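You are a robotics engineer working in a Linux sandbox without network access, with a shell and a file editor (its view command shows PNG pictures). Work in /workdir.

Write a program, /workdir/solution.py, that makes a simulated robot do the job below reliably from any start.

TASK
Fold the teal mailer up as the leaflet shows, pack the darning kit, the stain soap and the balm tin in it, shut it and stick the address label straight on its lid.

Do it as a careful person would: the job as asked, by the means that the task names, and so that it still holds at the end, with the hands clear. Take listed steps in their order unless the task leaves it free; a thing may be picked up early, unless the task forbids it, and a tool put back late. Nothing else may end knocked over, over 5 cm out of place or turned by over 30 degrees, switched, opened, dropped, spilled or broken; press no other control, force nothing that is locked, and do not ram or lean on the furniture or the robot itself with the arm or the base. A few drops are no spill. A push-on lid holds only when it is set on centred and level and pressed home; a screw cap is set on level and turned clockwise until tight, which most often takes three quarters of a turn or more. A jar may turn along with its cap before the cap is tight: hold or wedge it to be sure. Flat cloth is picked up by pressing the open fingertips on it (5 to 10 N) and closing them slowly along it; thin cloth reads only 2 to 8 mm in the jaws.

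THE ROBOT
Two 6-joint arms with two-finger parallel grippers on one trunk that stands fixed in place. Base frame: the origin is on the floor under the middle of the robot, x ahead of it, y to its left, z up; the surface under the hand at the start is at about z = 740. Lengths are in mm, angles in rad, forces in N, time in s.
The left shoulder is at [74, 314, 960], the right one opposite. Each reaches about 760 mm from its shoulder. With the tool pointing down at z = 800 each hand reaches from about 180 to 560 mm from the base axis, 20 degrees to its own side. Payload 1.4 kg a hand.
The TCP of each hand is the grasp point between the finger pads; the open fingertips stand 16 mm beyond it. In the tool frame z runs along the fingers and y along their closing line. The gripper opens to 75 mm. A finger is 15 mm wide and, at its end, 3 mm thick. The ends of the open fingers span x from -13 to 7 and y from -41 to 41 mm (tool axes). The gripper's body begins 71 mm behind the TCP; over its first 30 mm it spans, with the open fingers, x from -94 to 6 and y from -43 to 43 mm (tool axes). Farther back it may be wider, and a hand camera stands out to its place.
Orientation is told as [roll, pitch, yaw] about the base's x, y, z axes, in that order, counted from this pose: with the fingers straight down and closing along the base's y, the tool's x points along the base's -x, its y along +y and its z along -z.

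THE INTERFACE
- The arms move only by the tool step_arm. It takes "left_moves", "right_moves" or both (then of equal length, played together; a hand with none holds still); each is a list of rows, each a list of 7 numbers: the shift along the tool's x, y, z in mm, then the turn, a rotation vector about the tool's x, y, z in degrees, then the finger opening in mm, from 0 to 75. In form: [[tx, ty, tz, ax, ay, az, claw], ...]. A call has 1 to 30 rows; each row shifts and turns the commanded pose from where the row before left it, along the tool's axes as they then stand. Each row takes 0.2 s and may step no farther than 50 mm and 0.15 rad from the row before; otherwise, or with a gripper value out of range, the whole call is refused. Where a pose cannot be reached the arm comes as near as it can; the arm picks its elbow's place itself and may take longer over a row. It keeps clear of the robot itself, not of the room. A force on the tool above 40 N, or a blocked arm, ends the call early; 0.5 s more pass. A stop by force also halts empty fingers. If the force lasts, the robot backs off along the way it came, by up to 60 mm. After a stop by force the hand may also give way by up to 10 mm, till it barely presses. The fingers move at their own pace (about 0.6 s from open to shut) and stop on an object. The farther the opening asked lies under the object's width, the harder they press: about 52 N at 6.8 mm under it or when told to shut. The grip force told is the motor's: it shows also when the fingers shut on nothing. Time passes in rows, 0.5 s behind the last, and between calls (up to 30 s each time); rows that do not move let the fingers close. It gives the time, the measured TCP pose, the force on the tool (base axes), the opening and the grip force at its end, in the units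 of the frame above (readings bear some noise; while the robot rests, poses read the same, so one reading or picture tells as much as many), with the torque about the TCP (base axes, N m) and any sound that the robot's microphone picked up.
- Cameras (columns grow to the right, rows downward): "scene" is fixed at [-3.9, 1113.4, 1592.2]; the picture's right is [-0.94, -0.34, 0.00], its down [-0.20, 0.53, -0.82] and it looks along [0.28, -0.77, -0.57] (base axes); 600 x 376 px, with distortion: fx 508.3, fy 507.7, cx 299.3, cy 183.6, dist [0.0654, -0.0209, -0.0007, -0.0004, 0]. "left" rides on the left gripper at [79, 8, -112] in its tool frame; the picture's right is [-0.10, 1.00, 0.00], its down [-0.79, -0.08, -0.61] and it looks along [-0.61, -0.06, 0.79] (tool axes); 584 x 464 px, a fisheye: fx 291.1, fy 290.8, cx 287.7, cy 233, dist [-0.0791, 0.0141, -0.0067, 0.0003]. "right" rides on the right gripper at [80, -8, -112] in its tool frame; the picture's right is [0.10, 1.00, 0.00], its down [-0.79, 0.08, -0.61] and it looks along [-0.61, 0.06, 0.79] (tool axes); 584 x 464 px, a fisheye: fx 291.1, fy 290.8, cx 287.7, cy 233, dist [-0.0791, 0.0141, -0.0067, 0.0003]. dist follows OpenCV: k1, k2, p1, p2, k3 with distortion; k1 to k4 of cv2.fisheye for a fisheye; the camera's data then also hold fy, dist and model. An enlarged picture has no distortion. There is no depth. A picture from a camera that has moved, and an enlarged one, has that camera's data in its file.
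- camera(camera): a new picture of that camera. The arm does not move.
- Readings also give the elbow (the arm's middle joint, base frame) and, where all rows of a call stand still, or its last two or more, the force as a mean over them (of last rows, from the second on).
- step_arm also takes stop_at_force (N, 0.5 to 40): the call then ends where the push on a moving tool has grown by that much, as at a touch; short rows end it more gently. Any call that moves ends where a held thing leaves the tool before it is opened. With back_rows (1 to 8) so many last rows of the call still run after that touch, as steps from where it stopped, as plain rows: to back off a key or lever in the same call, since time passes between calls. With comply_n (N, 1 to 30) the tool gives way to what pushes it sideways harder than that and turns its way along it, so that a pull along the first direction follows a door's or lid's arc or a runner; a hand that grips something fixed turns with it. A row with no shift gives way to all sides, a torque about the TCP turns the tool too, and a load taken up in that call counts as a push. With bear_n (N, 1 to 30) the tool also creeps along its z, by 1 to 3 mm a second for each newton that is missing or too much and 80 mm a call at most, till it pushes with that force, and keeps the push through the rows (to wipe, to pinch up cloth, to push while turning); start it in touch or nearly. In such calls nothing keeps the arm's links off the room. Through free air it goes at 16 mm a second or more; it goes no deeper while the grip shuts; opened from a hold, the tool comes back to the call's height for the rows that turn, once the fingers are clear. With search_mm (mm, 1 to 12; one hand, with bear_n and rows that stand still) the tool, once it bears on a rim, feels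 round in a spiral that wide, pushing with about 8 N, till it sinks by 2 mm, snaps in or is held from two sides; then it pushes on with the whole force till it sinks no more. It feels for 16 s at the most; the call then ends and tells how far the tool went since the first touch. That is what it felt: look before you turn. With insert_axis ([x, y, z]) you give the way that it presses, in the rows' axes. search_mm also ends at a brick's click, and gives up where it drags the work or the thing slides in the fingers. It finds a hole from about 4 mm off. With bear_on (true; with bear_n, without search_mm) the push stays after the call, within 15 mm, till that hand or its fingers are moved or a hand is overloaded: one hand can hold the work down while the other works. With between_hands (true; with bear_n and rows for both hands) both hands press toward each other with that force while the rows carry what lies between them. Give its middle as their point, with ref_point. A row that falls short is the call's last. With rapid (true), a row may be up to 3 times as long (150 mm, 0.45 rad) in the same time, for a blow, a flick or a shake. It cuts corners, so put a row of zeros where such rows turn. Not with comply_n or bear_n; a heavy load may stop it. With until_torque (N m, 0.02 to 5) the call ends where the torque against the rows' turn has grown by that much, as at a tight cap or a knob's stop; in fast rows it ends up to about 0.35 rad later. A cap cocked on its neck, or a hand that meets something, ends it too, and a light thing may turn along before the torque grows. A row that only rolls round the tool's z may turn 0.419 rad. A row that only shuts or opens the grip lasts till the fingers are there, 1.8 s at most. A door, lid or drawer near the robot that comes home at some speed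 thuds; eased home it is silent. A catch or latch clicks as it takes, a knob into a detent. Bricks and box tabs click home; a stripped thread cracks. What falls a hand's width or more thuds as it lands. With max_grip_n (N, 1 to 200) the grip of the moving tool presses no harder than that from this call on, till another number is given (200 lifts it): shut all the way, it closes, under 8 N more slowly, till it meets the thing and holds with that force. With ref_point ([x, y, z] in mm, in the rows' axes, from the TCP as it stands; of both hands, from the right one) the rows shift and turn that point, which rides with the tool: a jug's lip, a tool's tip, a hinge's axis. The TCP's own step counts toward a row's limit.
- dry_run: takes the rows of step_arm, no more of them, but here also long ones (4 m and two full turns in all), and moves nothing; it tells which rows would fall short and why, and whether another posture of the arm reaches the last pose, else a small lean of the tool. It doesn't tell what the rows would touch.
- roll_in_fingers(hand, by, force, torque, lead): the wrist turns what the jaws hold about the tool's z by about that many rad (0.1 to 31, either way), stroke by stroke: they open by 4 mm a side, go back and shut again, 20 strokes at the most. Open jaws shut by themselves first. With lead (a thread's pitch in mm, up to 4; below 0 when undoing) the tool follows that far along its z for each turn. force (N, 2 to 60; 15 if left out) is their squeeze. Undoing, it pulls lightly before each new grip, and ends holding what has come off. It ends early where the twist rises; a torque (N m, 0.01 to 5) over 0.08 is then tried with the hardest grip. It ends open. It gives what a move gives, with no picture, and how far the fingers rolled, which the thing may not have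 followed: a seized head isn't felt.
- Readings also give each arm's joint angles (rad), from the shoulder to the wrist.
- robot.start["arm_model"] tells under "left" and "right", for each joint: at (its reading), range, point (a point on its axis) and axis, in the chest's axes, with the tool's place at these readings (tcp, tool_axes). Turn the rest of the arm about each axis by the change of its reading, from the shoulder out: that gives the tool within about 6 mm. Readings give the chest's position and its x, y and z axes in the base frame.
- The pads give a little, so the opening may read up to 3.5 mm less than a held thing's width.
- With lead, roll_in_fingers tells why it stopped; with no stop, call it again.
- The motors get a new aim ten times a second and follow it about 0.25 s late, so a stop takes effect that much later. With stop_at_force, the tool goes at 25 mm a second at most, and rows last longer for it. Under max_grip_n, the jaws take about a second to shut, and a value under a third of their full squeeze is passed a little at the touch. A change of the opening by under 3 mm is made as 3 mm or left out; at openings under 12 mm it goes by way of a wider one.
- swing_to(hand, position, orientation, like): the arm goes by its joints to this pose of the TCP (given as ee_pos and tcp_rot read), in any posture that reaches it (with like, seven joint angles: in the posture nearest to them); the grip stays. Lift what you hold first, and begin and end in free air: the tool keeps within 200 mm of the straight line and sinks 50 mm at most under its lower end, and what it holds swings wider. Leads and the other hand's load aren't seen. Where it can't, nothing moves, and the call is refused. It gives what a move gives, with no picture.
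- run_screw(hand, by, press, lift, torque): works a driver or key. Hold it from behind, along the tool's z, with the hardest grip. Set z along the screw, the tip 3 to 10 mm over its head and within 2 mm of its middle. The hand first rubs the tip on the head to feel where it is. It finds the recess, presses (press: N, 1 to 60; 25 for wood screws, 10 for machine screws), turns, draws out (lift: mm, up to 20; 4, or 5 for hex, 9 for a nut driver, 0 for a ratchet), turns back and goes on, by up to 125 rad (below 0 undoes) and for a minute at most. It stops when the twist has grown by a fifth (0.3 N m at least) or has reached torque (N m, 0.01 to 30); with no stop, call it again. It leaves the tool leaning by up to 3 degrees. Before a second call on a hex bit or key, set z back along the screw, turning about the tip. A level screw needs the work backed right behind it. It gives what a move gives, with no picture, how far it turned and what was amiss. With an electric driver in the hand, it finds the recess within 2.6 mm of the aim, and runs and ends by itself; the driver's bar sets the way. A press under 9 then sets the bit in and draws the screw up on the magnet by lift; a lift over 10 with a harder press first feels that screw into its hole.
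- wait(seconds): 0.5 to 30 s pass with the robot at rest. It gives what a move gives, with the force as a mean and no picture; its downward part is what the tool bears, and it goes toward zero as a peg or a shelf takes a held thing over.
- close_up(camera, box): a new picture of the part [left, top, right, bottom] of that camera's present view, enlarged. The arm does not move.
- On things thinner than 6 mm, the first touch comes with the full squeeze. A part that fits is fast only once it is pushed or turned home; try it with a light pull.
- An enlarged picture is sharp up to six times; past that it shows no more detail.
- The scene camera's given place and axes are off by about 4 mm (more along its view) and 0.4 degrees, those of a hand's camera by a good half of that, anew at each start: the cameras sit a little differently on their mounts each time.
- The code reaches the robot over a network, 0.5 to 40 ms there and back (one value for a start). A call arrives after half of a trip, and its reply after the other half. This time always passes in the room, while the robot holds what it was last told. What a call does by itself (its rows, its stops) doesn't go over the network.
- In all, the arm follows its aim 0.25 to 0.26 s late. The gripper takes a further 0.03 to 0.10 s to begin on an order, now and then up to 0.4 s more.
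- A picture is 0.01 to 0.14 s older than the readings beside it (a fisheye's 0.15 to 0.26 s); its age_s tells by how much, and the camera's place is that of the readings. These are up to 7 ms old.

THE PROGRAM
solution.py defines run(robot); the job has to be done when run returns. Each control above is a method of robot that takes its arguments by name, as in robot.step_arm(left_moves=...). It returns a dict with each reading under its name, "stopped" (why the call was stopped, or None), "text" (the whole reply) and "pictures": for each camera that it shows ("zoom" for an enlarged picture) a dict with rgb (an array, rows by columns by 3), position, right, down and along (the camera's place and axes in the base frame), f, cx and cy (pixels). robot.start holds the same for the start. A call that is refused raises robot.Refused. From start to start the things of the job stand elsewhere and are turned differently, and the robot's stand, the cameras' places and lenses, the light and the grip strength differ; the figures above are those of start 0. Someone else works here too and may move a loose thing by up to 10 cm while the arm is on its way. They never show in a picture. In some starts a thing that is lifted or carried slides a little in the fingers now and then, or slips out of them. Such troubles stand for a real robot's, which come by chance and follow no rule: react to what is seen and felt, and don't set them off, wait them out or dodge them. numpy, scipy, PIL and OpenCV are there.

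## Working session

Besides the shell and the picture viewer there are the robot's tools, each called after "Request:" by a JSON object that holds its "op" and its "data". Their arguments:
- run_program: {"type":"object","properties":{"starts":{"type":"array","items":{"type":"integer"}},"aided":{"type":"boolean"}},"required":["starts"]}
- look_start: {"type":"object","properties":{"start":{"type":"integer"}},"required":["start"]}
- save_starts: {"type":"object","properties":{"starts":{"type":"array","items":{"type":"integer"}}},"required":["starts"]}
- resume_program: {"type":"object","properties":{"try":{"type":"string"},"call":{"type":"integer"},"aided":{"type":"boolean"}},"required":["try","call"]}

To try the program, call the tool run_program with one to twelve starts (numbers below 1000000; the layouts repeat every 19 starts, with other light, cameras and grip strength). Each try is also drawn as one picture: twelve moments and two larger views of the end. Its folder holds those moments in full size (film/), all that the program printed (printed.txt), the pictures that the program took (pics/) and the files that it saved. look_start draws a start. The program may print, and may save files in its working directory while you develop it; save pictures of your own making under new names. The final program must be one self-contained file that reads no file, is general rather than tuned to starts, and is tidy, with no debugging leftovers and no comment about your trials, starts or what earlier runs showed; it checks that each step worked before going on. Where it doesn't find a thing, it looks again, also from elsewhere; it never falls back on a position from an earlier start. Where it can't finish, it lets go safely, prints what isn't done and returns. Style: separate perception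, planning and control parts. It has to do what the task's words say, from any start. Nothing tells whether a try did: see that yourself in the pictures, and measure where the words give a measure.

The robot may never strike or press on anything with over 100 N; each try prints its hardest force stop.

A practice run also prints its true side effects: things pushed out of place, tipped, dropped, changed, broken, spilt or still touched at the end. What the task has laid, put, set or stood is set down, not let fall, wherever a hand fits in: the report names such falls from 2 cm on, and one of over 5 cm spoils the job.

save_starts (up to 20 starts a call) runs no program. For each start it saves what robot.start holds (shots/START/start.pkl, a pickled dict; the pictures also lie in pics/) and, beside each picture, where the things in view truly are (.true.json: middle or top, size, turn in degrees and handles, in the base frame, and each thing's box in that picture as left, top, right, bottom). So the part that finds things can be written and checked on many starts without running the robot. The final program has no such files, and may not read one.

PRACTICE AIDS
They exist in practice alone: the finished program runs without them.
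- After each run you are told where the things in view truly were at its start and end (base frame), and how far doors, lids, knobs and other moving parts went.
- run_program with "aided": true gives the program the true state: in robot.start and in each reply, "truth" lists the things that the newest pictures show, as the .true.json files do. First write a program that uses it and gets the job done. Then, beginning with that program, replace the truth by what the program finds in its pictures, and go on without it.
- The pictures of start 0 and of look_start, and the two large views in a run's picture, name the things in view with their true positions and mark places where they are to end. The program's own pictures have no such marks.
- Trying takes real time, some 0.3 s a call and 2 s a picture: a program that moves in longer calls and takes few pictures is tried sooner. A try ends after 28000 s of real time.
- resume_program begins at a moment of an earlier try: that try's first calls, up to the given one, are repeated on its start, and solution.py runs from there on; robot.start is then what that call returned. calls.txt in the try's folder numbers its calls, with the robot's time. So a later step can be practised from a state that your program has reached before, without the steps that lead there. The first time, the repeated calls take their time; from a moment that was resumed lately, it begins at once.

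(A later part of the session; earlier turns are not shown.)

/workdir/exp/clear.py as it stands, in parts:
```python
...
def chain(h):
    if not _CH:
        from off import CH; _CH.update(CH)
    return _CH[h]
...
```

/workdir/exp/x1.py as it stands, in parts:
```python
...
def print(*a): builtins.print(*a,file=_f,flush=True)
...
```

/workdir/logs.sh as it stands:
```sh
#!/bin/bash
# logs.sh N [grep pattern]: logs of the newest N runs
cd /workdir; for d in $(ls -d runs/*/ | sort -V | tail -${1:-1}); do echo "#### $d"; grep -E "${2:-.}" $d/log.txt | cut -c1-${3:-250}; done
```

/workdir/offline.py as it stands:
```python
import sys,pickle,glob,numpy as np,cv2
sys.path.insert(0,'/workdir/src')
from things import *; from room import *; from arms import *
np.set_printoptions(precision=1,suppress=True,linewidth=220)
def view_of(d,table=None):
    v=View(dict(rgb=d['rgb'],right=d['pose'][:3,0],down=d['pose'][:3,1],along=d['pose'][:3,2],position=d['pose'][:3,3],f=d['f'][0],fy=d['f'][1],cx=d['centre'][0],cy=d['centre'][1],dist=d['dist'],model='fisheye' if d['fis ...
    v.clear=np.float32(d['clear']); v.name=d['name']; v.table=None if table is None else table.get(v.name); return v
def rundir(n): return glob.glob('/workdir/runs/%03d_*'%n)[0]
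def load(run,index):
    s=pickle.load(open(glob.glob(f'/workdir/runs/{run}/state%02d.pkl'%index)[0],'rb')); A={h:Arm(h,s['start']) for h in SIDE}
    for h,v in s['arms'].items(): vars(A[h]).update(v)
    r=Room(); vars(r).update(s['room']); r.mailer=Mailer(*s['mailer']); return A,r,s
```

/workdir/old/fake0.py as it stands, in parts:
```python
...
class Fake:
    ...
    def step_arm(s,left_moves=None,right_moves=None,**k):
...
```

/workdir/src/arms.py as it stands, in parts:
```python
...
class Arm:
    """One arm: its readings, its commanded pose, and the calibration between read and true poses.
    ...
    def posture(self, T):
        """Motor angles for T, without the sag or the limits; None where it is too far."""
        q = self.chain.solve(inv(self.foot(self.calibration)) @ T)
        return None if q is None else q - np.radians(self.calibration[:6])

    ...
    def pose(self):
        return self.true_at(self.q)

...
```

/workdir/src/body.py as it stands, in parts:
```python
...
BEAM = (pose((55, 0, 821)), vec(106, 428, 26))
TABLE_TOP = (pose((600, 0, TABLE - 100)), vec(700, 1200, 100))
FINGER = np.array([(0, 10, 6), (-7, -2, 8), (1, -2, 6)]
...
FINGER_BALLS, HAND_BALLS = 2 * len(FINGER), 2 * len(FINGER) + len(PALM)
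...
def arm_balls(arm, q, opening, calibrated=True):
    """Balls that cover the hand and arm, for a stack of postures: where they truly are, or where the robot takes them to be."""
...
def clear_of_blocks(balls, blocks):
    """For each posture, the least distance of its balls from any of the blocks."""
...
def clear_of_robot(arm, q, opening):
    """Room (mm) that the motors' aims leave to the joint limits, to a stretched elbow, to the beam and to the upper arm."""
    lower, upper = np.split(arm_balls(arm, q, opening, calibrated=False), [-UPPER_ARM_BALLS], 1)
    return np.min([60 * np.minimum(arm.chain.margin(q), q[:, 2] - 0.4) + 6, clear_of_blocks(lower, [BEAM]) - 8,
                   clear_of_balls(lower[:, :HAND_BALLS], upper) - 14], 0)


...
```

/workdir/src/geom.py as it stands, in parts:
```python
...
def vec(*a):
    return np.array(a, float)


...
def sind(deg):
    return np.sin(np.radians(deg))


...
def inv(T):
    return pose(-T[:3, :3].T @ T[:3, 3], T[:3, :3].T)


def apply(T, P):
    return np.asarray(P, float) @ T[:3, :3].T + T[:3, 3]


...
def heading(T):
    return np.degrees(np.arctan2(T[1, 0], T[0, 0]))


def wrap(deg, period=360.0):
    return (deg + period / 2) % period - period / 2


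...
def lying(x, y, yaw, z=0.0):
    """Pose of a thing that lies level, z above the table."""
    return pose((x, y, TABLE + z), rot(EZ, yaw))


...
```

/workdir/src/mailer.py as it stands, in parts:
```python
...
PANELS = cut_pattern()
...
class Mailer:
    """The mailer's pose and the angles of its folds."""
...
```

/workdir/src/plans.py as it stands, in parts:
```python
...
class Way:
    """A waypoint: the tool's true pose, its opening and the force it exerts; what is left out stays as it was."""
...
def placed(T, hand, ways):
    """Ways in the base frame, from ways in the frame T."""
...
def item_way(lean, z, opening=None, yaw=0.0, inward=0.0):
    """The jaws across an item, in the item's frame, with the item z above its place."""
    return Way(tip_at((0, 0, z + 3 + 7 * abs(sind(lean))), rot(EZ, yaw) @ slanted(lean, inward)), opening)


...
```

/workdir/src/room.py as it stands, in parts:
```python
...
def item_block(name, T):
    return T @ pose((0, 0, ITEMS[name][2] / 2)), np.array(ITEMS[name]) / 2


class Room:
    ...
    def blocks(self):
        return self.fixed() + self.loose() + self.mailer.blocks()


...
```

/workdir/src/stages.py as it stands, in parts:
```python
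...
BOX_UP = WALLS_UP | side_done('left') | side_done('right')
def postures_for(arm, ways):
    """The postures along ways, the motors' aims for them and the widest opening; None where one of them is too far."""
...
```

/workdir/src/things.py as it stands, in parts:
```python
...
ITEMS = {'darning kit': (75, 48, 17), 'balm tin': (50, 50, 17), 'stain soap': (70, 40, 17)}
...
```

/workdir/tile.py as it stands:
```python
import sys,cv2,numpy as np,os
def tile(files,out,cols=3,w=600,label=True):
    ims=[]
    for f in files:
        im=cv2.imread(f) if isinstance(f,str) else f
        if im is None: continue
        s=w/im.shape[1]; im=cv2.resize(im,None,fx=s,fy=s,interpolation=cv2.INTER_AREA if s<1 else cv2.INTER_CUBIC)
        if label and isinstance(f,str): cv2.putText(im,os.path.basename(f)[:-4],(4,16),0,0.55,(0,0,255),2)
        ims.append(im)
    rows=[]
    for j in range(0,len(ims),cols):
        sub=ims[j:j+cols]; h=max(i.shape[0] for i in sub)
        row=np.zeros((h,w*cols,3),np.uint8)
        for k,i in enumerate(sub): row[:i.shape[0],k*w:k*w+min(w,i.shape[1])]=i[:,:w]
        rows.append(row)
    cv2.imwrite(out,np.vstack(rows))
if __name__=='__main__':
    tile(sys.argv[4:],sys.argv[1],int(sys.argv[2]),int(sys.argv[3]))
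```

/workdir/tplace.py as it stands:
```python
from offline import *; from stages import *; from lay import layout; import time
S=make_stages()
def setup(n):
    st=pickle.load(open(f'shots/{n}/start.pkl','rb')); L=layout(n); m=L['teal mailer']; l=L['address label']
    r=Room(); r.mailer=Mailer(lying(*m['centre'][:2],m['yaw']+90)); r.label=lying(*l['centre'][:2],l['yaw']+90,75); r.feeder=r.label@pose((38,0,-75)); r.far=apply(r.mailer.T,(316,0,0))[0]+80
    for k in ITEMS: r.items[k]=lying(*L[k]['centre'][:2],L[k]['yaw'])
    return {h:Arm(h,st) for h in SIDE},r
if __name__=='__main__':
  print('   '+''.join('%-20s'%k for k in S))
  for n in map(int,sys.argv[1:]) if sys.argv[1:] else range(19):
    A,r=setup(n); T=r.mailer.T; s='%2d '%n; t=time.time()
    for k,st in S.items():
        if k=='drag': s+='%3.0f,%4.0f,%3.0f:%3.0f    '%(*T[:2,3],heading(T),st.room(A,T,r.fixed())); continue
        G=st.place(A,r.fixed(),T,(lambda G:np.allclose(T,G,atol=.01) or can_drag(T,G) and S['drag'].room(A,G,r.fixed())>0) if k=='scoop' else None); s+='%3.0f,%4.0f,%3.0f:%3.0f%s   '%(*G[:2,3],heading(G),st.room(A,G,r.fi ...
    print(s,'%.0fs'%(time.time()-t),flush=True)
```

View /workdir/runs/102_start1/film.png

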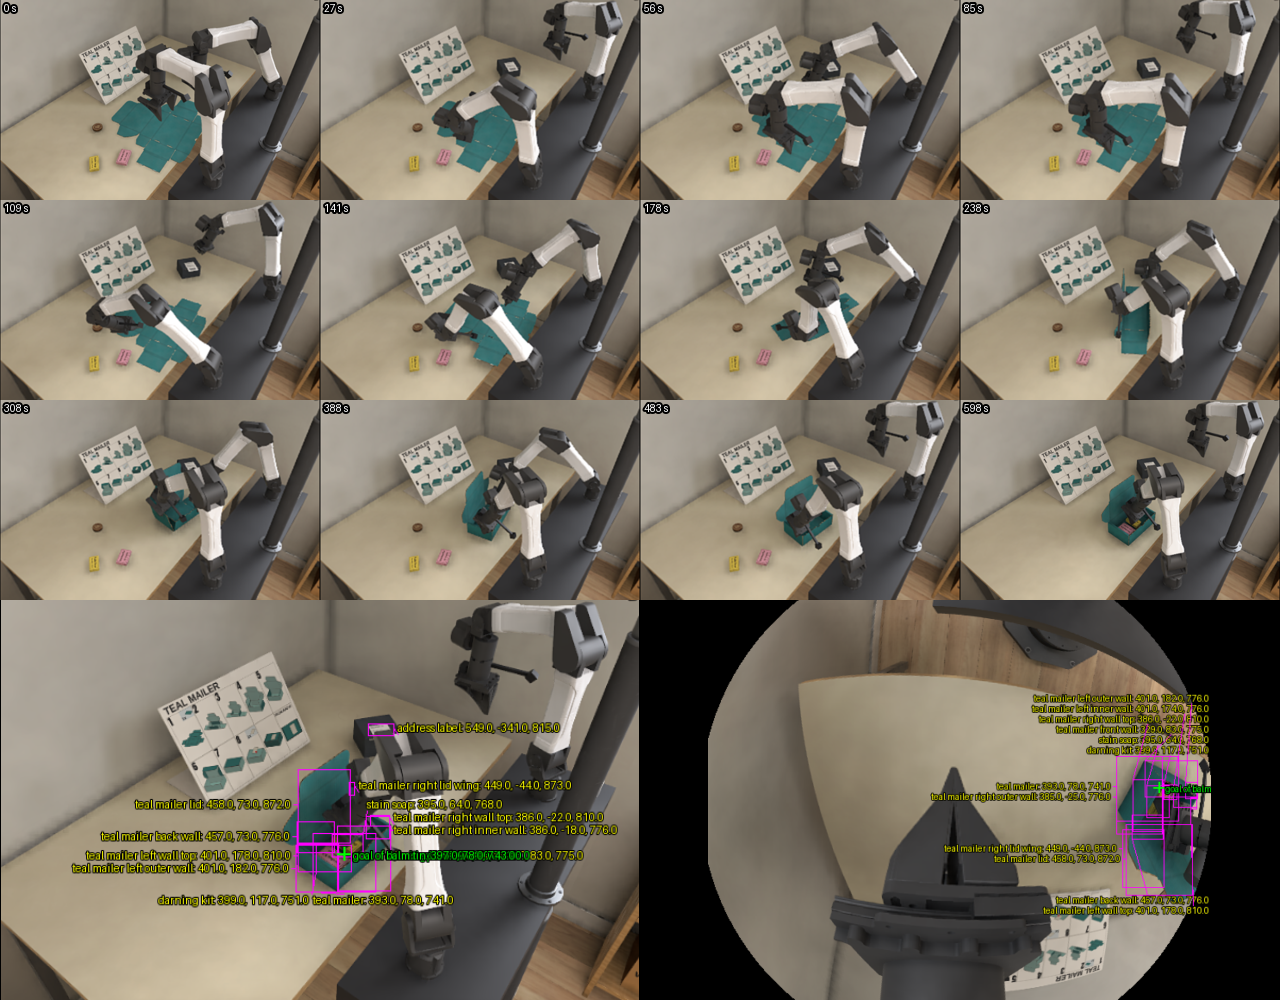

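```bash
cd /workdir && cat > /tmp/t2.py <<'E'
import sys,json,glob; sys.path.insert(0,'/workdir')
from offline import *
np.set_printoptions(suppress=True,precision=2,linewidth=170)
st=pickle.load(open('shots/0/start.pkl','rb')); a=Arm('left',st)
for r in ('102_start0','102_start3'):
    j=json.load(open(sorted(glob.glob(f'runs/{r}/pics/*_left.json'))[-1])); j0=json.load(open('start0/pics/000_left.json'))
    C=lambda j: pose(j['position'],np.array([j['right'],j['down'],j['along']]).T)
    T=C(j)@inv(C(j0))@a.read; q=a.posture(T); b=arm_balls(a,q,0)[0]
    print(r,T[:3,3],T[:3,2],q,clear_of_robot(a,q[None],0))
    d=np.hypot(b[:,0],b[:,1])-b[:,3]; i=d.argmin(); print(i-HAND_BALLS,b[i],d[i])
print(st['pictures']['scene'].keys())
E
python3 /tmp/t2.py; python3 tile.py v/a.png 2 700 $(ls runs/102_start0/pics/*zoom.png runs/102_start0/film/*|tail -1) $(ls runs/102_start3/film/*|tail -1) 2>&1 | tail -1; ls runs/102_start3/film
```

```text
102_start0 [142.73  57.88 909.59] [ 0.73  0.12 -0.67] [1.67 0.33 1.97 1.13 2.37 0.39] [30.24]
4 [  29.18    4.29 1108.41   36.  ] -6.5015227374244695
102_start3 [134.49  86.81 937.32] [ 0.55 -0.31 -0.78] [ 1.75 -0.29  2.4   0.77  2.21 -0.38] [41.42]
1 [  11.12   34.98 1084.86   31.  ] 5.703522689895635
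dict_keys(['position', 'right', 'down', 'along', 'f', 'cx', 'cy', 'fy', 'dist', 'model', 'age_s', 'rgb'])
00_0s.png
01_5s.png
02_5s.png
03_13s.png
04_19s.png
05_19s.png
06_25s.png
07_25s.png
08_37s.png
09_43s.png
10_43s.png
11_43s.png
```

```bash
cd /workdir && sed -n 2223p solution.py; ls runs/102_start1/pics | tail -8; python3 tile.py v/a.png 2 700 $(ls runs/102_start1/pics/*.png | tail -5 | grep -v right); sed -n 266,274p runs/102_start1/calls.txt
```

```text
        self.mover.go('left', Way(opening=ITEMS[name][1] + 7), rest=2)
310_left.json
310_left.png
315_zoom.json
315_zoom.png
316_left.json
316_left.png
317_right.json
317_right.png
266 590.9 s step_arm
267 590.9 s camera
268 592.5 s step_arm
269 594.6 s step_arm
270 597.2 s step_arm
271 598.3 s step_arm
272 598.3 s close_up
273 598.4 s camera
274 598.4 s camera
```

View /workdir/v/a.png

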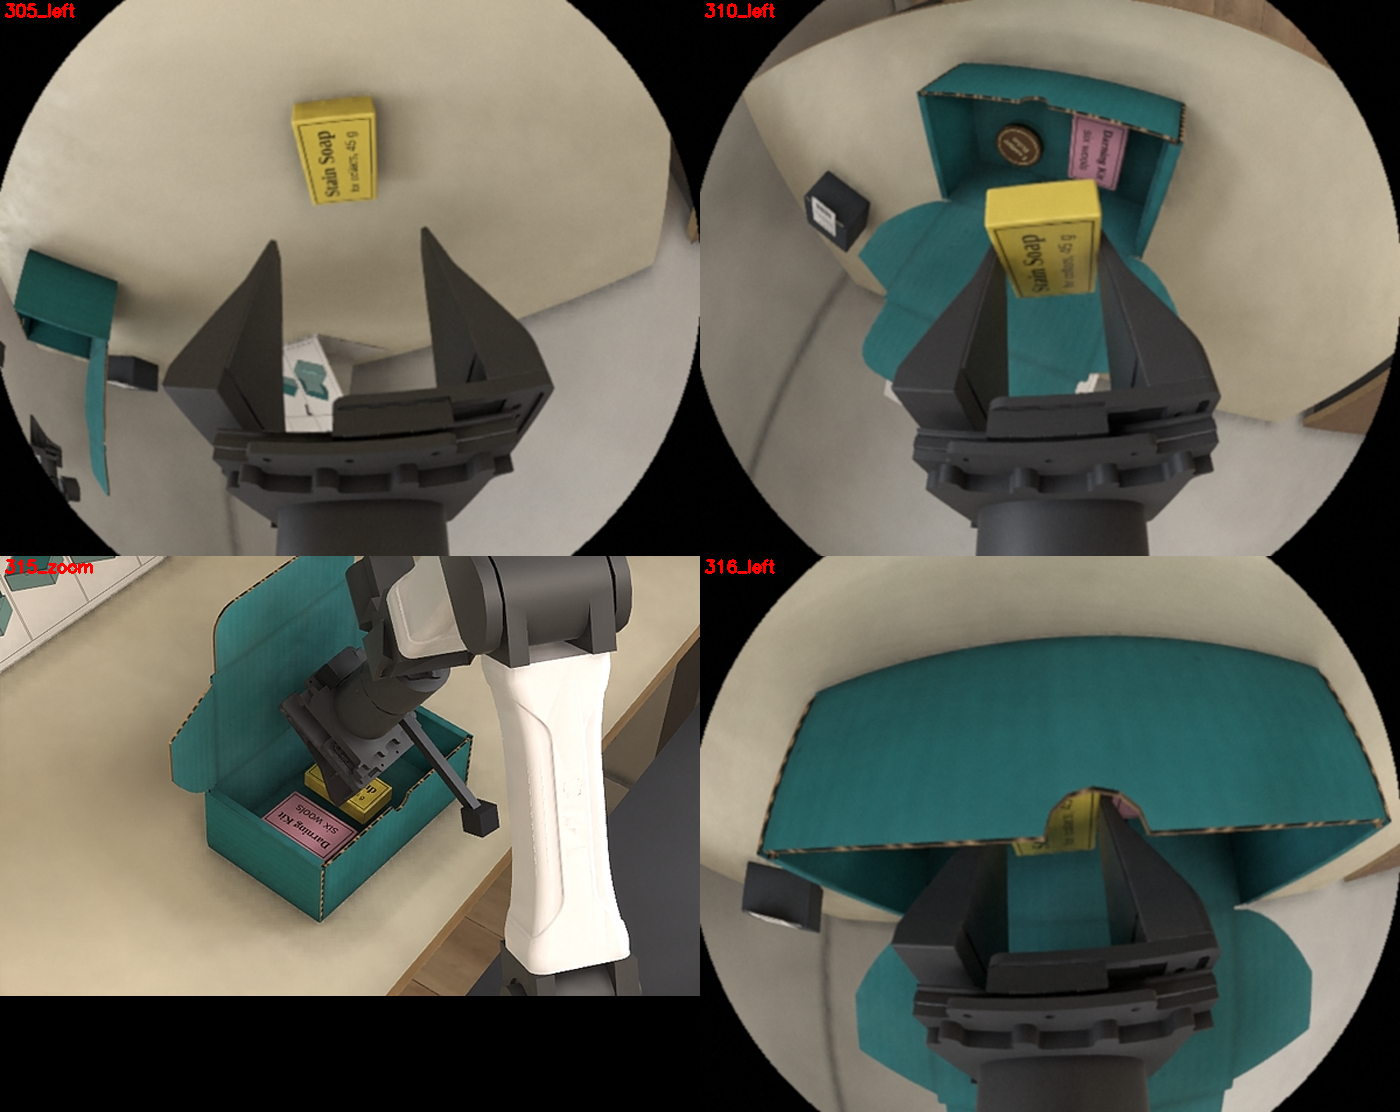

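```bash
cd /workdir && cat > /tmp/t3.py <<'E'
import sys,json,glob; sys.path.insert(0,'/workdir')
from offline import *
np.set_printoptions(suppress=True,precision=2,linewidth=170)
print(ITEMS)
for f in ('102_start2/state16','093_start9/state16'):
    s=pickle.load(open(f'runs/{f}.pkl','rb')); a=s['all']; m=a['teal mailer']; T=lying(*m['centre'][:2],m['yaw']+90)
    for k in ITEMS: print(k,apply(inv(T),a[k]['centre']),wrap(a[k]['yaw']-heading(T),180),a[k]['tilt'],a[k]['size'])
A,r,s=load('102_start1',15); T=lying(388,79,-4)
for l in (22,28,33): print(A['left'].posture(T@pose((-8,-6,3))@item_way(l,0).T))
print(A['left'].chain.range)
E
python3 /tmp/t3.py; cat src/things.py; cat src/eyes.py | sed -n 45,109p
```

```text
{'darning kit': (75, 48, 17), 'balm tin': (50, 50, 17), 'stain soap': (70, 40, 17)}
darning kit [ 5.05 40.92 11.  ] -1.0000000000069917 0 [75.0, 48.0, 17.0]
balm tin [ 10.71 -37.98  11.  ] -35.000000000007 0 [50.0, 50.0, 17.0]
stain soap [ 4.58 -4.48 24.  ] 1.9999999999930083 31 [70.0, 40.0, 17.0]
darning kit [ 0.24 43.18 11.  ] -2.000000000005002 0 [75.0, 48.0, 17.0]
balm tin [ 12.19 -36.07  11.  ] -79.000000000005 0 [50.0, 50.0, 17.0]
stain soap [ 1.26 -2.9  23.  ] 2.999999999994998 44 [70.0, 40.0, 17.0]
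[0.65 0.58 2.03 0.2  1.75 0.57]
[0.68 0.54 2.14 0.05 1.82 0.58]
[ 0.71  0.51  2.22 -0.08  1.88  0.58]
[[-2.58  3.02]
 [-1.54  2.06]
 [ 0.03  3.05]
 [-1.54  1.54]
 [ 0.03  3.11]
 [-2.06  2.06]]
import cv2
import numpy as np
from scipy.optimize import least_squares
from geom import *
from camera import *
from mailer import *
from outline import *

ITEMS = {'darning kit': (75, 48, 17), 'balm tin': (50, 50, 17), 'stain soap': (70, 40, 17)}
LABEL = (90, 60, 0)
FEEDER = (118, 120, 75)
FEEDER_BEHIND_LABEL = 38.0


def colour_mask(view, table, name):
    red, blue, bright = view.hues(table)
    return {'darning kit': (red > 0.13) & (blue > 0.09) & (bright > 0.4),
            'stain soap': (blue < -0.33) & (red < 0.2) & (bright > 0.4),
            'balm tin': (red > 0.13) & (blue < -0.05) & (blue > -3.2 * red) & (bright < 0.72),
            'label': (np.abs(red + 0.04) < 0.12) & (blue > 0.06) & (bright > 0.7),
            'feeder': (bright < 0.45) & (blue > 0.15) & (view.teal < TEAL),
            'table': (np.abs(red) < 0.06) & (np.abs(blue) < 0.09) & (bright > 0.45)}[name]


class TopView:
    """The working area seen from above, as a grid; rows run along x and columns along y."""
    CELL = 4.0
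    X, Y = np.arange(40, 960, CELL), np.arange(-800, 800, CELL)

    def __init__(self, views, masks, z=0.0):
        """Each cell gets the mean of the masks, which run from -1 to 1, over the views that see it."""
        P = np.stack([*np.meshgrid(self.X, self.Y, indexing='ij'), np.full((len(self.X), len(self.Y)), TABLE + z)], -1)
        total, seen = np.zeros(P.shape[:2], np.float32), np.zeros(P.shape[:2], np.float32)
        for view, mask in zip(views, masks):
            uv = view.project(P)
            sees = view.sees(uv) & (unit(P - view.pose[:3, 3])[..., 2] < -0.35)
            total, seen = total + sees * sample(np.float32(mask), uv), seen + sees
        self.map, self.seen = np.float32(total / np.maximum(seen, 1)), seen > 0

    def match(self, shapes, yaws, band):
        """Where polygons with weights, and a band of the opposite round them, fit best: pose and score up to 1."""
        r = int((max(np.linalg.norm(outline, axis=1).max() for outline, _ in shapes) + band) / self.CELL) + 2
        padded, best = cv2.copyMakeBorder(self.map, r, r, r, r, cv2.BORDER_CONSTANT, value=0), (-np.inf, None)
        for yaw in yaws:
            template = np.zeros((2 * r + 1, 2 * r + 1), np.float32)
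            for outline, weight in shapes:
                corners = np.asarray(outline)[:, :2] @ rot(EZ, yaw)[:2, :2].T / self.CELL + r
                cv2.fillPoly(template, [np.int32(corners[:, ::-1] * 8)], weight, shift=3)
            ring = (cv2.distanceTransform(np.uint8(template == 0), cv2.DIST_L2, 3) < band / self.CELL) & (template == 0)
            inner, outer = template > 0, (template < 0) | ring
            template = np.float32(inner / inner.sum() - outer / outer.sum()) / 2
            _, score, _, (column, row) = cv2.minMaxLoc(cv2.matchTemplate(padded, template, cv2.TM_CCORR))
            if score > best[0]:
                best = score, lying(self.X[row], self.Y[column], yaw)
        return best[1], best[0]


def rectangle(size, x=0.0):
    return np.array([(x + a * size[0] / 2, b * size[1] / 2, 0) for a, b in ((1, 1), (-1, 1), (-1, -1), (1, -1))])


def corners_of(name):
    """The corners of an item's solid shape, or of the label, about the middle of its underside."""
    size = ITEMS.get(name, LABEL)
    rim = [rot(EZ, a) @ EX * size[0] / 2 for a in range(0, 360, 10)] if name == 'balm tin' else rectangle(size)
    return np.vstack([rim, np.array(rim) + (0, 0, size[2])])


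def rough_blank(views):
    masks = [np.where(v.teal > TEAL, 1, np.where(v.red > 90, -1, 0)) for v in views]
    shapes = [(outline + (-90, 0, 0), 1) for _, _, _, outline in PANELS.values()]
    T, score = TopView(views, masks).match(shapes, range(-180, 180, 4), 30)
    return T @ pose((-90, 0, 0)) if score > 0.45 else None


def table_colour(view, blank):
    """The colour of the bare table round the blank."""
    ring = [(90 + x, y, 0) for x in range(-160, 200, 20) for y in (-275, -260, 260, 275)]
    ring += [(x, s * y, 0) for x in range(140, 320, 15) for y in (170, 190, 210, 230) for s in (1, -1)]
    uv = view.project(apply(blank, ring))
    colours = sample(view.rgb.astype(np.float32), uv)[view.sees(uv)]
    return np.median(colours, 0) if len(colours) > 10 else None


def rough_item(views, name):
    masks = [2.0 * colour_mask(v, v.table, name) - 1 for v in views]
    shape = corners_of(name)
    T, score = TopView(views, masks, 12).match([(shape[:len(shape) // 2], 1)], range(0, 180, 15), 16)
    return T if score > 0.4 else None


def rough_label(views):
    masks = [2.0 * colour_mask(v, v.table, 'feeder') - 1 for v in views]
    shapes = [(rectangle(FEEDER, FEEDER_BEHIND_LABEL), 1), (rectangle(LABEL), -1)]
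    T, score = TopView(views, masks, FEEDER[2]).match(shapes, range(-180, 180, 6), 16)
    return shifted(T, (0, 0, FEEDER[2])) if score > 0.35 else None


def blob_near(view, name, T, reach, partly):
    """The rim of the patch of a thing's colour that lies nearest to T, among those that are wholly, or partly, in view."""
    mask = np.uint8(colour_mask(view, view.table, name))
    centre = view.project(T[:3, 3])
    scale = view.f[0] / np.linalg.norm(T[:3, 3] - view.pose[:3, 3])
    mask = cv2.morphologyEx(mask, cv2.MORPH_CLOSE, np.ones((int(3 * scale) * 2 + 1,) * 2, np.uint8))
    mask = cv2.morphologyEx(mask, cv2.MORPH_OPEN, np.ones((3, 3), np.uint8))
    expected = cv2.contourArea(cv2.convexHull(np.float32(view.project(apply(T, corners_of(name))))))
    hulls = [cv2.convexHull(c)[:, 0].astype(float) for c in cv2.findContours(mask, cv2.RETR_EXTERNAL, cv2.CHAIN_APPROX_NONE)[0]]
    hulls = [h for h in hulls if 0.45 < cv2.contourArea(np.float32(h)) / expected < 2.0
             and np.linalg.norm(h.mean(0) - centre) < reach * scale and (partly or view.sees(h).all())]
    if not hulls:
        return None
    hull = min(hulls, key=lambda h: np.linalg.norm(h.mean(0) - centre))
    return hull + 0.4 * unit(hull - hull.mean(0))


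def fit_solid(views, name, T, reach=130.0, free=(1, 1, 0, 0, 0, 1), partly=False):
    """The pose near T at which a thing's shape covers its patches best, and the misfit (mm); None if unseen.

    free tells which of the shifts and turns, along T's axes, may change.
    """
    patches = [(v, hull) for v in views for hull in [blob_near(v, name, T, reach, partly)] if hull is not None]
    if not patches:
        return None, np.inf
    ways = np.array([(cosd(a), sind(a)) for a in range(0, 360, 10)])
    corners, free = corners_of(name), np.array(free, bool)

    def placed(x):
        change = np.zeros(6)
        change[free] = x
        return T @ pose(change[:3], exp_rot(np.radians(change[3:])))

    def errors(x):
        P, out = apply(placed(x), corners), []
        for view, hull in patches:
            scale = view.f[0] / np.linalg.norm(P.mean(0) - view.pose[:3, 3])
            out.append(((view.project(P) @ ways.T).max(0) - (hull @ ways.T).max(0)) / scale)
        return np.r_[np.concatenate(out), 1e-3 * x]

    starts = [np.r_[np.zeros(5), yaw][free] for yaw in ((0,) if name in ('label', 'balm tin') else (0, 60, -60))]
    best = min((least_squares(errors, x, loss='soft_l1') for x in starts), key=lambda s: s.cost)
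    return placed(best.x), float(np.sqrt(np.mean(best.fun ** 2)))


def bare_table(views):
    """A top view's map of where there is nothing but the table or the blank on it."""
    top = TopView(views, [2.0 * (colour_mask(v, v.table, 'table') | (v.teal > TEAL)) - 1 for v in views])
    return cv2.morphologyEx(np.uint8((top.map > 0) & top.seen), cv2.MORPH_CLOSE, np.ones((7, 7), np.uint8))


def is_bare(table, points):
    cells = np.int32(np.round((points[:, :2] - (TopView.X[0], TopView.Y[0])) / TopView.CELL))
    return ((cells >= 0) & (cells < table.shape)).all() and table[cells[:, 0], cells[:, 1]].all()


def leaflet_foot(table, blank):
    """How far ahead the table is bare behind the blank, where the leaflet stands."""
    X, end = TopView.X, apply(blank, [(316, 67, 0), (316, -67, 0)])
    ahead = X > end[:, 0].max() + 10
    taken = table[ahead][:, np.abs(TopView.Y - end[:, 1].mean()) < 150] == 0
    return np.percentile(np.where(taken.any(0), X[ahead][taken.argmax(0)], X[-1]), 35)
    def camera_pose(self, view, calibration=None):
        if view.name not in SIDE:
            error = nudge(self.scene_error if calibration is None else calibration)
            return self.scene.pose @ error @ inv(self.scene.pose) @ view.told
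        arm = self.mover[view.name]
        c = arm.calibration if calibration is None else calibration
        return arm.true_at(view.q, c, view.sag) @ self.mount[view.name] @ nudge(c[12:])

    def develop(self, name, data):
        view = View(data)
        view.name, view.told = name, view.pose
        if name in SIDE:
            arm = self.mover[name]
            view.q = arm.chain.ik(view.told @ inv(self.mount[name]), arm.q)[0]
            view.sag = arm.sag(view.q)
        view.pose, view.table = self.camera_pose(view), self.table.get(name)
        view.hide(np.vstack([arm_balls(arm, arm.q, arm.width)[0] for arm in self.mover.arms.values()]))
        return view

    def first_views(self):
        return [self.develop(name, data) for name, data in self.robot.start['pictures'].items()]

    def take(self, name):
        return self.develop(name, self.robot.camera(camera=name)['pictures'][name])

    def close_up(self, point, radius):
        """An enlarged picture from the scene camera, or None where the point is out of its view."""
        scene = self.scene
        centre, half = scene.project(point), radius * scene.f[0] / np.linalg.norm(point - scene.pose[:3, 3])
        size = vec(scene.width, scene.height)
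        low, high = np.clip(centre - half * vec(1, 0.75), 0, size), np.clip(centre + half * vec(1, 0.75), 0, size)
        if (high - low).min() < 30:
            return None
        reply = self.robot.close_up(camera='scene', box=[int(v) for v in (*low, *high)])
        return self.develop('scene', reply['pictures']['zoom'])

    def calibrate(self, sightings, blank):
        """Adjusts both arms, the scene camera and the blank's pose to all sightings; gives the pose and the misfits."""
        parts = {'left': slice(0, 18), 'right': slice(18, 36), 'scene': slice(36, 42)}
        spread = np.r_[ARM_SPREAD, ARM_SPREAD, SCENE_SPREAD, 100, 100, 30]

        def placed(x):
            return blank @ pose((x[42], x[43], 0), rot(EZ, x[44]))

        def misfits(x):
            return np.array([s.misfit(self.camera_pose(s.view, x[parts[s.view.name]]), placed(x)) for s in sightings])

        x, trust = np.zeros(len(spread)), np.ones((len(sightings), 1))
        for _ in range(3):
            x = least_squares(lambda x: np.r_[(trust * misfits(x)).ravel(), x / spread], x, x_scale=spread, max_nfev=6).x
            size = np.sqrt((misfits(x) ** 2).mean(1))
            trust = 1 / np.sqrt(1 + (size[:, None] / 2) ** 4)
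        for hand in SIDE:
            self.mover[hand].calibrate(x[parts[hand]])
        self.scene_error = x[parts['scene']]
        for s in sightings:
            s.view.pose = self.camera_pose(s.view)
        return placed(x), size

    def learn_table(self, views, blank):
        for name in ('scene', *SIDE):
            colours = [c for v in views if v.name == name for c in [table_colour(v, blank)] if c is not None]
            self.table[name] = np.median(colours, 0) if colours else vec(190, 178, 150)
        for view in views:
            view.table = self.table[view.name]
```

```bash
cd /workdir && python3 - <<'E'
def sub(f,a,b,n=1):
    s=open(f).read(); assert a in s,(f,a); open(f,'w').write(s.replace(a,b) if n==0 else s.replace(a,b,n))
sub('src/body.py',"TABLE_TOP =","POST = (pose((-50, 0, 1200)), vec(55, 55, 400))\nTABLE_TOP =")
sub('src/body.py',"clear_of_blocks(lower, [BEAM]) - 8","clear_of_blocks(lower, [BEAM, POST]) - 8")
sub('src/body.py',"to the beam and to the upper arm","to the stand and to the upper arm")
E
cat > /tmp/t4.py <<'E'
import sys; sys.path.insert(0,'/tmp')
from why import *
A,r=setup(9); a=A['left']; T=lying(400,100,-10); M=Mailer(T,BOX_UP|{'front':89,'back':89}); bl=M.blocks()[1:]
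def cl(spot,lean,op,yaw=0,inward=0,zs=(0,30,60,85)):
    p=postures_for(a,placed(T,'left',[Way(pose((*spot,3))@item_way(lean,z,op,yaw,inward).T,op) for z in zs]))
    if p is None: return 'far'
    return '%3.0f/%3.0f'%(clear_of_blocks(arm_balls(a,p[0],op),bl).min(),clear_of_robot(a,p[1],op).min())
L=range(0,46,5); print('lean   ',*['%7d'%l for l in L])
for nm,y,op in (('kit',30,56),('soap',-28,48),('push',22,0),('push',-30,0)):
  for x in (-12,-4,4): print(nm,x,*[cl((x,y),l,op) for l in L])
for yaw in (-100,-90,-75,-60):
  for x in (-6,0): print('tin',yaw,x,*[cl((x,-4),l,58,yaw) for l in L])
E
python3 /tmp/t4.py
```

```text
lean          0       5      10      15      20      25      30      35      40      45
kit -12 -32/ 39 -19/ 46 -29/ 53 -11/ 61   7/ 64  15/ 58   8/ 52   2/ 47  -4/ 42  -9/ 37
kit -4 -24/ 38 -26/ 45 -28/ 52 -19/ 60  -1/ 66  17/ 60  16/ 54  10/ 49   4/ 43  -1/ 39
kit 4 -16/ 36 -32/ 44 -20/ 52 -27/ 59  -9/ 67   9/ 62  17/ 56  16/ 51  11/ 45   5/ 41
soap -12 -32/ 36 -22/ 43 -26/ 50  -8/ 58  10/ 65  15/ 65   8/ 59   2/ 54  -4/ 49  -9/ 44
soap -4 -26/ 34 -24/ 42 -31/ 49 -16/ 57   2/ 64  17/ 67  16/ 61  10/ 56   4/ 51  -1/ 46
soap 4 -18/ 33 -32/ 41 -23/ 49 -24/ 56  -6/ 63   9/ 69  18/ 63  18/ 58  11/ 53   5/ 48
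push -12 -32/ 38 -20/ 46 -29/ 53 -11/ 60   7/ 65  15/ 59   8/ 53   2/ 48  -4/ 42  -9/ 38
push -4 -24/ 37 -25/ 45 -29/ 52 -19/ 60  -1/ 67  17/ 61  16/ 55  10/ 50   4/ 44  -1/ 40
push 4 -16/ 36 -32/ 44 -21/ 51 -27/ 59  -9/ 66   9/ 63  18/ 57  18/ 52  11/ 46   5/ 41
push -12 -32/ 36 -22/ 43 -26/ 50  -8/ 57  10/ 65  15/ 65   8/ 60   2/ 54  -4/ 49  -9/ 45
push -4 -26/ 34 -24/ 42 -32/ 49 -16/ 57   2/ 64  17/ 67  16/ 62  10/ 56   4/ 51  -1/ 46
push 4 -18/ 33 -32/ 41 -23/ 48 -24/ 56  -6/ 63   9/ 70  18/ 64  18/ 58  11/ 53   5/ 48
tin -100 -6 -12/ 41 -16/ 42 -20/ 43 -23/ 44 -27/ 45 -31/ 42 -32/ 40 -28/ 37 -25/ 34 -23/ 31
tin -100 0 -18/ 40 -22/ 41 -26/ 43 -30/ 44 -32/ 44 -29/ 42 -26/ 39 -22/ 37 -19/ 34 -20/ 30
tin -90 -6 -20/ 40 -21/ 43 -22/ 45 -22/ 48 -23/ 50 -24/ 52 -25/ 52 -25/ 50 -26/ 48 -26/ 46
tin -90 0 -26/ 39 -27/ 42 -28/ 44 -28/ 47 -29/ 49 -30/ 51 -31/ 52 -31/ 50 -32/ 48 -32/ 45
tin -75 -6 -32/ 38 -28/ 43 -24/ 48 -21/ 52 -17/ 56 -13/ 60  -9/ 64  -4/ 65  -3/ 61  -3/ 56
tin -75 0 -28/ 38 -31/ 42 -31/ 47 -27/ 51 -23/ 56 -19/ 60 -15/ 64 -11/ 66  -7/ 61  -3/ 56
tin -60 -6 -23/ 37 -30/ 43 -27/ 50 -19/ 56 -10/ 62  -2/ 67  -5/ 62  -4/ 58  -8/ 53 -11/ 50
tin -60 0 -22/ 36 -24/ 43 -32/ 49 -25/ 55 -16/ 61  -8/ 67  -7/ 64  -8/ 59  -7/ 55  -8/ 51
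```

```bash
cd /workdir && cat >> /tmp/t4.py <<'E'
print('---')
it=[item_block('darning kit',T@pose((0,52,3))),item_block('stain soap',T@pose((0,-56,3)))]
def ev(x,yaw,lean,inw):
    p=postures_for(a,placed(T,'left',[Way(pose((x,-4,3))@item_way(lean,z+25*abs(sind(inw)),58,yaw,inw).T,58) for z in (0,30,60,85)]))
    if p is None: return (-99,)*3
    b=arm_balls(a,p[0],58); return clear_of_blocks(b,bl).min(),clear_of_blocks(b,it).min(),clear_of_robot(a,p[1],58).min()
for inw in (0,-10,10,-18,18):
    R=[(min(e[0],e[1]+4,e[2]),x,yaw,lean,np.round(e)) for x in (-30,-24,-18,-12,-6,0,6) for yaw in range(-120,121,10) for lean in range(-10,46,5) for e in [ev(x,yaw,lean,inw)]]
    R.sort(key=lambda r:-r[0]); print(inw,*[r[1:] for r in R[:4]],sep='\n   ')
E
python3 /tmp/t4.py | sed -n '/---/,$p'
```

```text
---
0
   (-6, -40, 25, array([ 4., -0., 63.]))
   (-6, 40, 25, array([ 4., -0., 56.]))
   (-12, -40, 20, array([ 3.,  0., 67.]))
   (0, -40, 30, array([ 4., -1., 59.]))
-10
   (6, -80, 25, array([ 6., 18., 64.]))
   (6, -70, 20, array([ 6., 13., 67.]))
   (6, -100, 5, array([ 5., 18., 52.]))
   (6, -60, 20, array([ 5.,  8., 67.]))
10
   (6, 80, 25, array([ 6., 18., 15.]))
   (6, 70, 20, array([ 5., 13., 31.]))
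   (6, 60, 20, array([ 5.,  8., 43.]))
   (6, 80, 30, array([ 5., 16., 12.]))
-18
   (6, -100, 35, array([ 6.,  7., 37.]))
   (6, -100, 30, array([ 5.,  9., 39.]))
   (6, -50, 15, array([ 4.,  0., 69.]))
   (6, -100, 25, array([ 4., 11., 42.]))
18
   (6, 50, 15, array([ 4.,  0., 57.]))
   (6, 60, 10, array([ 4.,  3., 48.]))
   (6, 70, 5, array([ 3.,  7., 39.]))
   (6, 40, 20, array([ 5., -2., 58.]))
```

```bash
cd /workdir && sed -i '/^L=range/,$d' /tmp/t4.py && cat >> /tmp/t4.py <<'E'
names=list(PANELS)[1:]
def lim(T,x,yaw,lean,inw):
    bl=Mailer(T,BOX_UP|{'front':89,'back':89}).blocks()[1:]
    p=postures_for(a,placed(T,'left',[Way(pose((x,-4,3))@item_way(lean,z+25*abs(sind(inw)),58,yaw,inw).T,58) for z in (0,30,60,85)]))
    b=arm_balls(a,p[0],58); o=[]
    for k,B in zip(names,bl):
        D=np.array([clear_of_blocks(b[:,j:j+1],[B]) for j in range(b.shape[1])]); j,i=np.unravel_index(D.argmin(),D.shape)
        if D.min()<16: o.append('%s %.0f ball%d z%d %s'%(k,D.min(),j-HAND_BALLS,i,apply(inv(T),b[i,j,:3]).round()))
    print(x,yaw,lean,inw,o)
for c in ((0,-90,0,0),(6,-70,20,-10),(0,-90,20,0),(-6,-40,25,0),(0,-130,0,0),(0,90,0,0),(0,90,20,0)): lim(T,*c)
E
python3 /tmp/t4.py; sed -n 1,38p src/mailer.py
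```

```text
0 -90 0 0 ['lid -26 ball1 z0 [ 61. -79. 188.]', 'tuck -25 ball1 z1 [ 61. -79. 218.]', 'right front ear 9 ball-20 z0 [-38. -83.  80.]', 'right back ear 9 ball-42 z0 [ 38. -83.  80.]', 'right wing -16 ball1 z0 [ 61. -79. 188.]', 'right outer 10 ball-20 z0 [-38. -83.  80.]', 'right top 5 ball-20 z0 [-38. -83.  80.]', 'right inner 5 ball-20 z0 [-38. -83.  80.]']
6 -70 20 -10 ['front 6 ball-24 z0 [-48.  -1.  76.]', 'lid 11 ball-42 z0 [ 42. -43. 114.]', 'tuck 8 ball1 z0 [ 28. -19. 220.]', 'left outer 15 ball-1 z0 [-50. 101. 105.]', 'left top 14 ball-1 z0 [-50. 101. 105.]', 'left inner 15 ball-1 z0 [-50. 101. 105.]']
0 -90 20 0 ['lid -21 ball1 z0 [ 64.  -4. 202.]', 'tuck -29 ball1 z0 [ 64.  -4. 202.]', 'left outer 14 ball-1 z0 [ -0. 114. 102.]', 'left top 13 ball-1 z0 [ -0. 114. 102.]']
-6 -40 25 0 ['front 4 ball-24 z0 [-52. -16.  78.]', 'lid 4 ball-42 z0 [ 50.  -1. 109.]', 'tuck 5 ball-42 z3 [ 50.  -1. 194.]']
0 -130 0 0 ['front -10 ball-25 z0 [-65. -25.  64.]', 'lid -6 ball-1 z0 [ 51.  56. 134.]', 'tuck -5 ball-1 z2 [ 51.  56. 194.]', 'right front ear 5 ball-42 z0 [-21. -89.  80.]', 'right wing 10 ball1 z0 [ 32. -69. 188.]', 'right outer 5 ball-42 z0 [-21. -89.  80.]', 'right top 0 ball-42 z0 [-21. -89.  80.]', 'right inner 1 ball-42 z0 [-21. -89.  80.]']
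0 90 0 0 ['lid -31 ball1 z0 [ 66.  23. 188.]', 'tuck -30 ball1 z1 [ 66.  23. 218.]', 'left front ear 16 ball-42 z0 [-38.  75.  80.]', 'left back ear 16 ball-20 z0 [38. 75. 80.]', 'left top 12 ball-20 z0 [38. 75. 80.]', 'left inner 11 ball-20 z0 [38. 75. 80.]']
0 90 20 0 ['back 16 ball-24 z0 [ 38. -26.  79.]', 'lid -27 ball1 z0 [ 62. -52. 185.]', 'tuck -26 ball1 z1 [ 62. -52. 215.]', 'right wing 9 ball1 z0 [ 62. -52. 185.]']
import numpy as np
from geom import *

CARD = 3.0


def both_halves(half):
    return half + [(x, -y) for x, y in half[::-1]]


def cut_pattern():
    """The blank's panels: name -> (parent, point on the crease, its axis, outline).

    The mailer's frame lies under the middle of its base, x toward the lid and y to the left.
    """
    ear = [(65.5, 100), (66, 155), (70, 159), (113, 159), (127, 133), (129, 100)]
    wing = [(134, 92), (138, 107), (150, 123), (170, 139.5), (186, 149.5), (227, 150), (248, 92)]
    panels = {
        'base': (None, (0, 0), EY, both_halves([(-64, 103), (64, 103)])),
        'front': ('base', (-64, 0), EY, both_halves([(-121, 0.1), (-124, 7), (-131, 10), (-131, 100), (-64, 100)])),
        'back': ('base', (64, 0), -EY, both_halves([(64, 100), (132.5, 100)])),
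        'lid': ('back', (132.5, 0), -EY, both_halves([(132.5, 92), (255, 92)])),
        'tuck': ('lid', (255, 0), -EY, both_halves([(255, 87), (296, 87), (310, 81), (316, 67)])),
    }
    for side, s in SIDE.items():
        for name, parent, y, outline in (
                ('front ear', 'front', 100, [(-x, y) for x, y in ear]),
                ('back ear', 'back', 100, ear),
                ('wing', 'lid', 92, wing),
                ('outer', 'base', 103, [(-64, 103), (-64, 171), (64, 171), (64, 103)]),
                ('top', side + ' outer', 171, [(-62, 171), (-62, 178), (62, 178), (62, 171)]),
                ('inner', side + ' top', 178, [(-60, 178), (-58, 242.6), (58, 242.6), (60, 178)])):
            panels[f'{side} {name}'] = (parent, (0, s * y), s * EX, [(x, s * y) for x, y in outline])
    return {name: (parent, vec(*point, CARD / 2), axis, np.array([(*p, CARD / 2) for p in outline], float))
            for name, (parent, point, axis, outline) in panels.items()}


PANELS = cut_pattern()
```

```bash
cd /workdir && cat > solution.py <<'E'
import sys,re
sys.path.insert(0,'/workdir/src')
from arms import *; from body import *
np.set_printoptions(precision=1,suppress=True)
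def run(robot):
    log=open('log.txt','w')
    def show(r,t): print(t,r['left_ee_pos'],r['left_tcp_rot'],r['left_joint angles'],r['left_gripper_width'],r['stopped'],[l[:200] for l in r['text'].split('\n') if 'reach' in l],r['time_s'],file=log,flush=True); return r
    show(robot.start,'s'); Z=[0,0,0,0,0,0,40]
    for i in range(2): show(robot.step_arm(left_moves=[Z]*3),'z')
    r=show(robot.step_arm(left_moves=[[20,0,-35,0,0,0,40]]*2+[Z]*3),'up')
    P=np.array(r['left_ee_pos'])+(0,0,10)
    try:
        r=show(robot.swing_to(hand='left',position=P.tolist(),orientation=r['left_tcp_rot'],like=r['left_joint angles']),'swing'); print(P,r['text'][:200],file=log)
    except Exception as e: print(e,file=log)
    show(robot.step_arm(left_moves=[Z]*3),'z')
E
```

```text
(no output)
```

Request:
{"op": "resume_program", "data": {"try": "102_start1", "call": 270}}

```text
start 1: the program ran to its end; ended at 602 s after 5 calls; force stops 0; side effects: cp soap is still touched; picture: runs/103_start1/film.png
truly, at the start (base frame, mm): teal mailer middle [378.0, 95.0, 741.0], turned -81.0 degrees; darning kit middle [455.0, 364.0, 748.0], turned -66.0 degrees; teal mailer inside top [382.0, 96.0, 743.0], turned -81.0 degrees; stain soap middle [536.0, 467.0, 748.0], turned 139.0 degrees; balm tin middle [682.0, 312.0, 748.0], turned -135.0 degrees; address label middle [549.0, -341.0, 815.0], turned -128.0 degrees; teal mailer right front ear middle [303.0, -47.0, 741.0], turned to -0.0 degrees (shut 90.0, open 0.0); teal mailer front wall middle [282.0, 80.0, 741.0], turned to 0.0 degrees (shut 90.0, open 0.0); teal mailer right outer wall middle [400.0, -40.0, 741.0], turned to 0.0 degrees (shut 90.0, open 0.0); teal mailer right wall top middle [405.0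, -77.0, 741.0], turned to 0.0 degrees (shut 90.0, open 0.0); teal mailer left wall top middle [351.0, 268.0, 741.0], turned to 0.0 degrees (shut 90.0, open 0.0); teal mailer left outer wall middle [357.0, 231.0, 741.0], turned to 0.0 degrees (shut 90.0, open 0.0); teal mailer left front ear middle [263.0, 208.0, 741.0], turned to -0.0 degrees (shut 90.0, open 0.0); teal mailer left inner wall middle [345.0, 305.0, 741.0], turned to 0.0 degrees (shut 90.0, open 0.0); teal mailer right inner wall middle [411.0, -114.0, 741.0], turned to 0.0 degrees (shut 90.0, open 0.0); teal mailer left back ear middle [454.0, 238.0, 741.0], turned to 0.0 degrees (shut 90.0, open 0.0)
truly, at the end (base frame, mm): teal mailer middle [359.0, 82.0, 741.0], turned -95.0 degrees; darning kit middle [369.0, 121.0, 751.0], turned -6.0 degrees; teal mailer inside top [363.0, 82.0, 743.0], turned -95.0 degrees; stain soap middle [331.0, 79.0, 788.0], turned 176.0 degrees; balm tin middle [380.0, 42.0, 751.0], turned -134.0 degrees; address label middle [549.0, -341.0, 815.0], turned -128.0 degrees; teal mailer front wall middle [295.0, 88.0, 775.0], turned to 89.2 degrees (shut 90.0, open 0.0); teal mailer right front ear middle [316.0, -14.0, 775.0], turned to 89.6 degrees (shut 90.0, open 0.0); teal mailer right inner wall middle [352.0, -14.0, 776.0], turned to 91.5 degrees (shut 90.0, open 0.0); teal mailer right wall top middle [351.0, -17.0, 810.0], turned to 87.9 degrees (shut 90.0, open 0.0); teal mailer back wall middle [424.0, 77.0, 776.0], turned to 89.5 degrees (shut 90.0, open 0.0); teal mailer right outer wall middle [351.0, -21.0, 776.0], turned to 89.6 degrees (shut 90.0, open 0.0); teal mailer left front ear middle [332.0, 185.0, 775.0], turned to 89.6 degrees (shut 90.0,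 open 0.0); teal mailer left inner wall middle [367.0, 179.0, 776.0], turned to 91.4 degrees (shut 90.0, open 0.0); teal mailer left wall top middle [367.0, 182.0, 810.0], turned to 88.0 degrees (shut 90.0, open 0.0); teal mailer left outer wall middle [368.0, 186.0, 776.0], turned to 89.6 degrees (shut 90.0, open 0.0)
truly, parts that move: teal mailer right front ear turns from 90 (shut) to 0 (open) degrees: -0 at the start, -0 to 148.5 on the way, 89.6 at the end; teal mailer front wall turns from 90 (shut) to 0 (open) degrees: 0 at the start, 0 to 89.3 on the way, 89.2 at the end; teal mailer right outer wall turns from 90 (shut) to 0 (open) degrees: 0 at the start, -4.1 to 90.3 on the way, 89.6 at the end; teal mailer right wall top turns from 90 (shut) to 0 (open) degrees: 0 at the start, 0 to 98.1 on the way, 87.9 at the end; teal mailer left wall top turns from 90 (shut) to 0 (open) degrees: 0 at the start, 0 to 98.5 on the way, 88 at the end; teal mailer left outer wall turns from 90 (shut) to 0 (open) degrees: 0 at the start, -0.1 to 90.3 on the way, 89.6 at the end; teal mailer left front ear turns from 90 (shut) to 0 (open) degrees: -0 at the start, -0 to 156.1 on the way, 89.6 at the end; teal mailer left inner wall turns from 90 (shut) to 0 (open) degrees: 0 at the start, 0 to 111 on the way, 91.4 at the end
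```

```bash
cd /workdir && ./logs.sh 1 . 420
```

```text
#### runs/103_start1/
s [382.9, 60.0, 781.9] [-0.089, -0.546, -0.03] [0.684, 0.489, 0.0, 2.126, 0.028, 1.817, 0.565] 39.8 None [] 597.2
z [383.3, 59.5, 783.3] [-0.091, -0.548, -0.028] [0.682, 0.487, 0.0, 2.124, 0.028, 1.819, 0.565] 39.8 None ["left hand out of reach, approached as far as the arm can: row 1 (row 1: the arm can't take that pose from this posture; short by 0.0 mm and 0.052 rad)"] 598.3
z [383.3, 59.5, 783.3] [-0.091, -0.548, -0.028] [0.682, 0.487, 0.0, 2.124, 0.028, 1.819, 0.565] 39.8 None [] 599.4
up [319.5, 71.5, 796.1] [-0.094, -0.551, -0.024] [0.787, 0.29, 0.0, 2.356, 0.014, 1.868, 0.663] 39.8 None ["left hand out of reach, approached as far as the arm can: row 2 (row 2: the arm would meet the robot's body; short by 17.0 mm and 0.0 rad)"] 600.4
swing [317.9, 73.0, 802.5] [-0.087, -0.546, -0.029] [0.787, 0.265, 0.0, 2.351, 0.052, 1.868, 0.661] 39.8 None [] 601.1
[319.5  71.5 806.1] time_s: 601.1
left_ee_pos: [317.9, 73.0, 802.5]
left_tcp_rot: [-0.087, -0.546, -0.029]
left_wrist_force: [1.7, -1.1, -2.9]
left_moment: [-0.08, -0.02, -0.01]
left_gripper_width: 39.8
left_grasp_force:
z [318.1, 73.3, 802.4] [-0.087, -0.545, -0.028] [0.785, 0.265, 0.0, 2.351, 0.052, 1.868, 0.661] 39.8 None [] 602.2
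```

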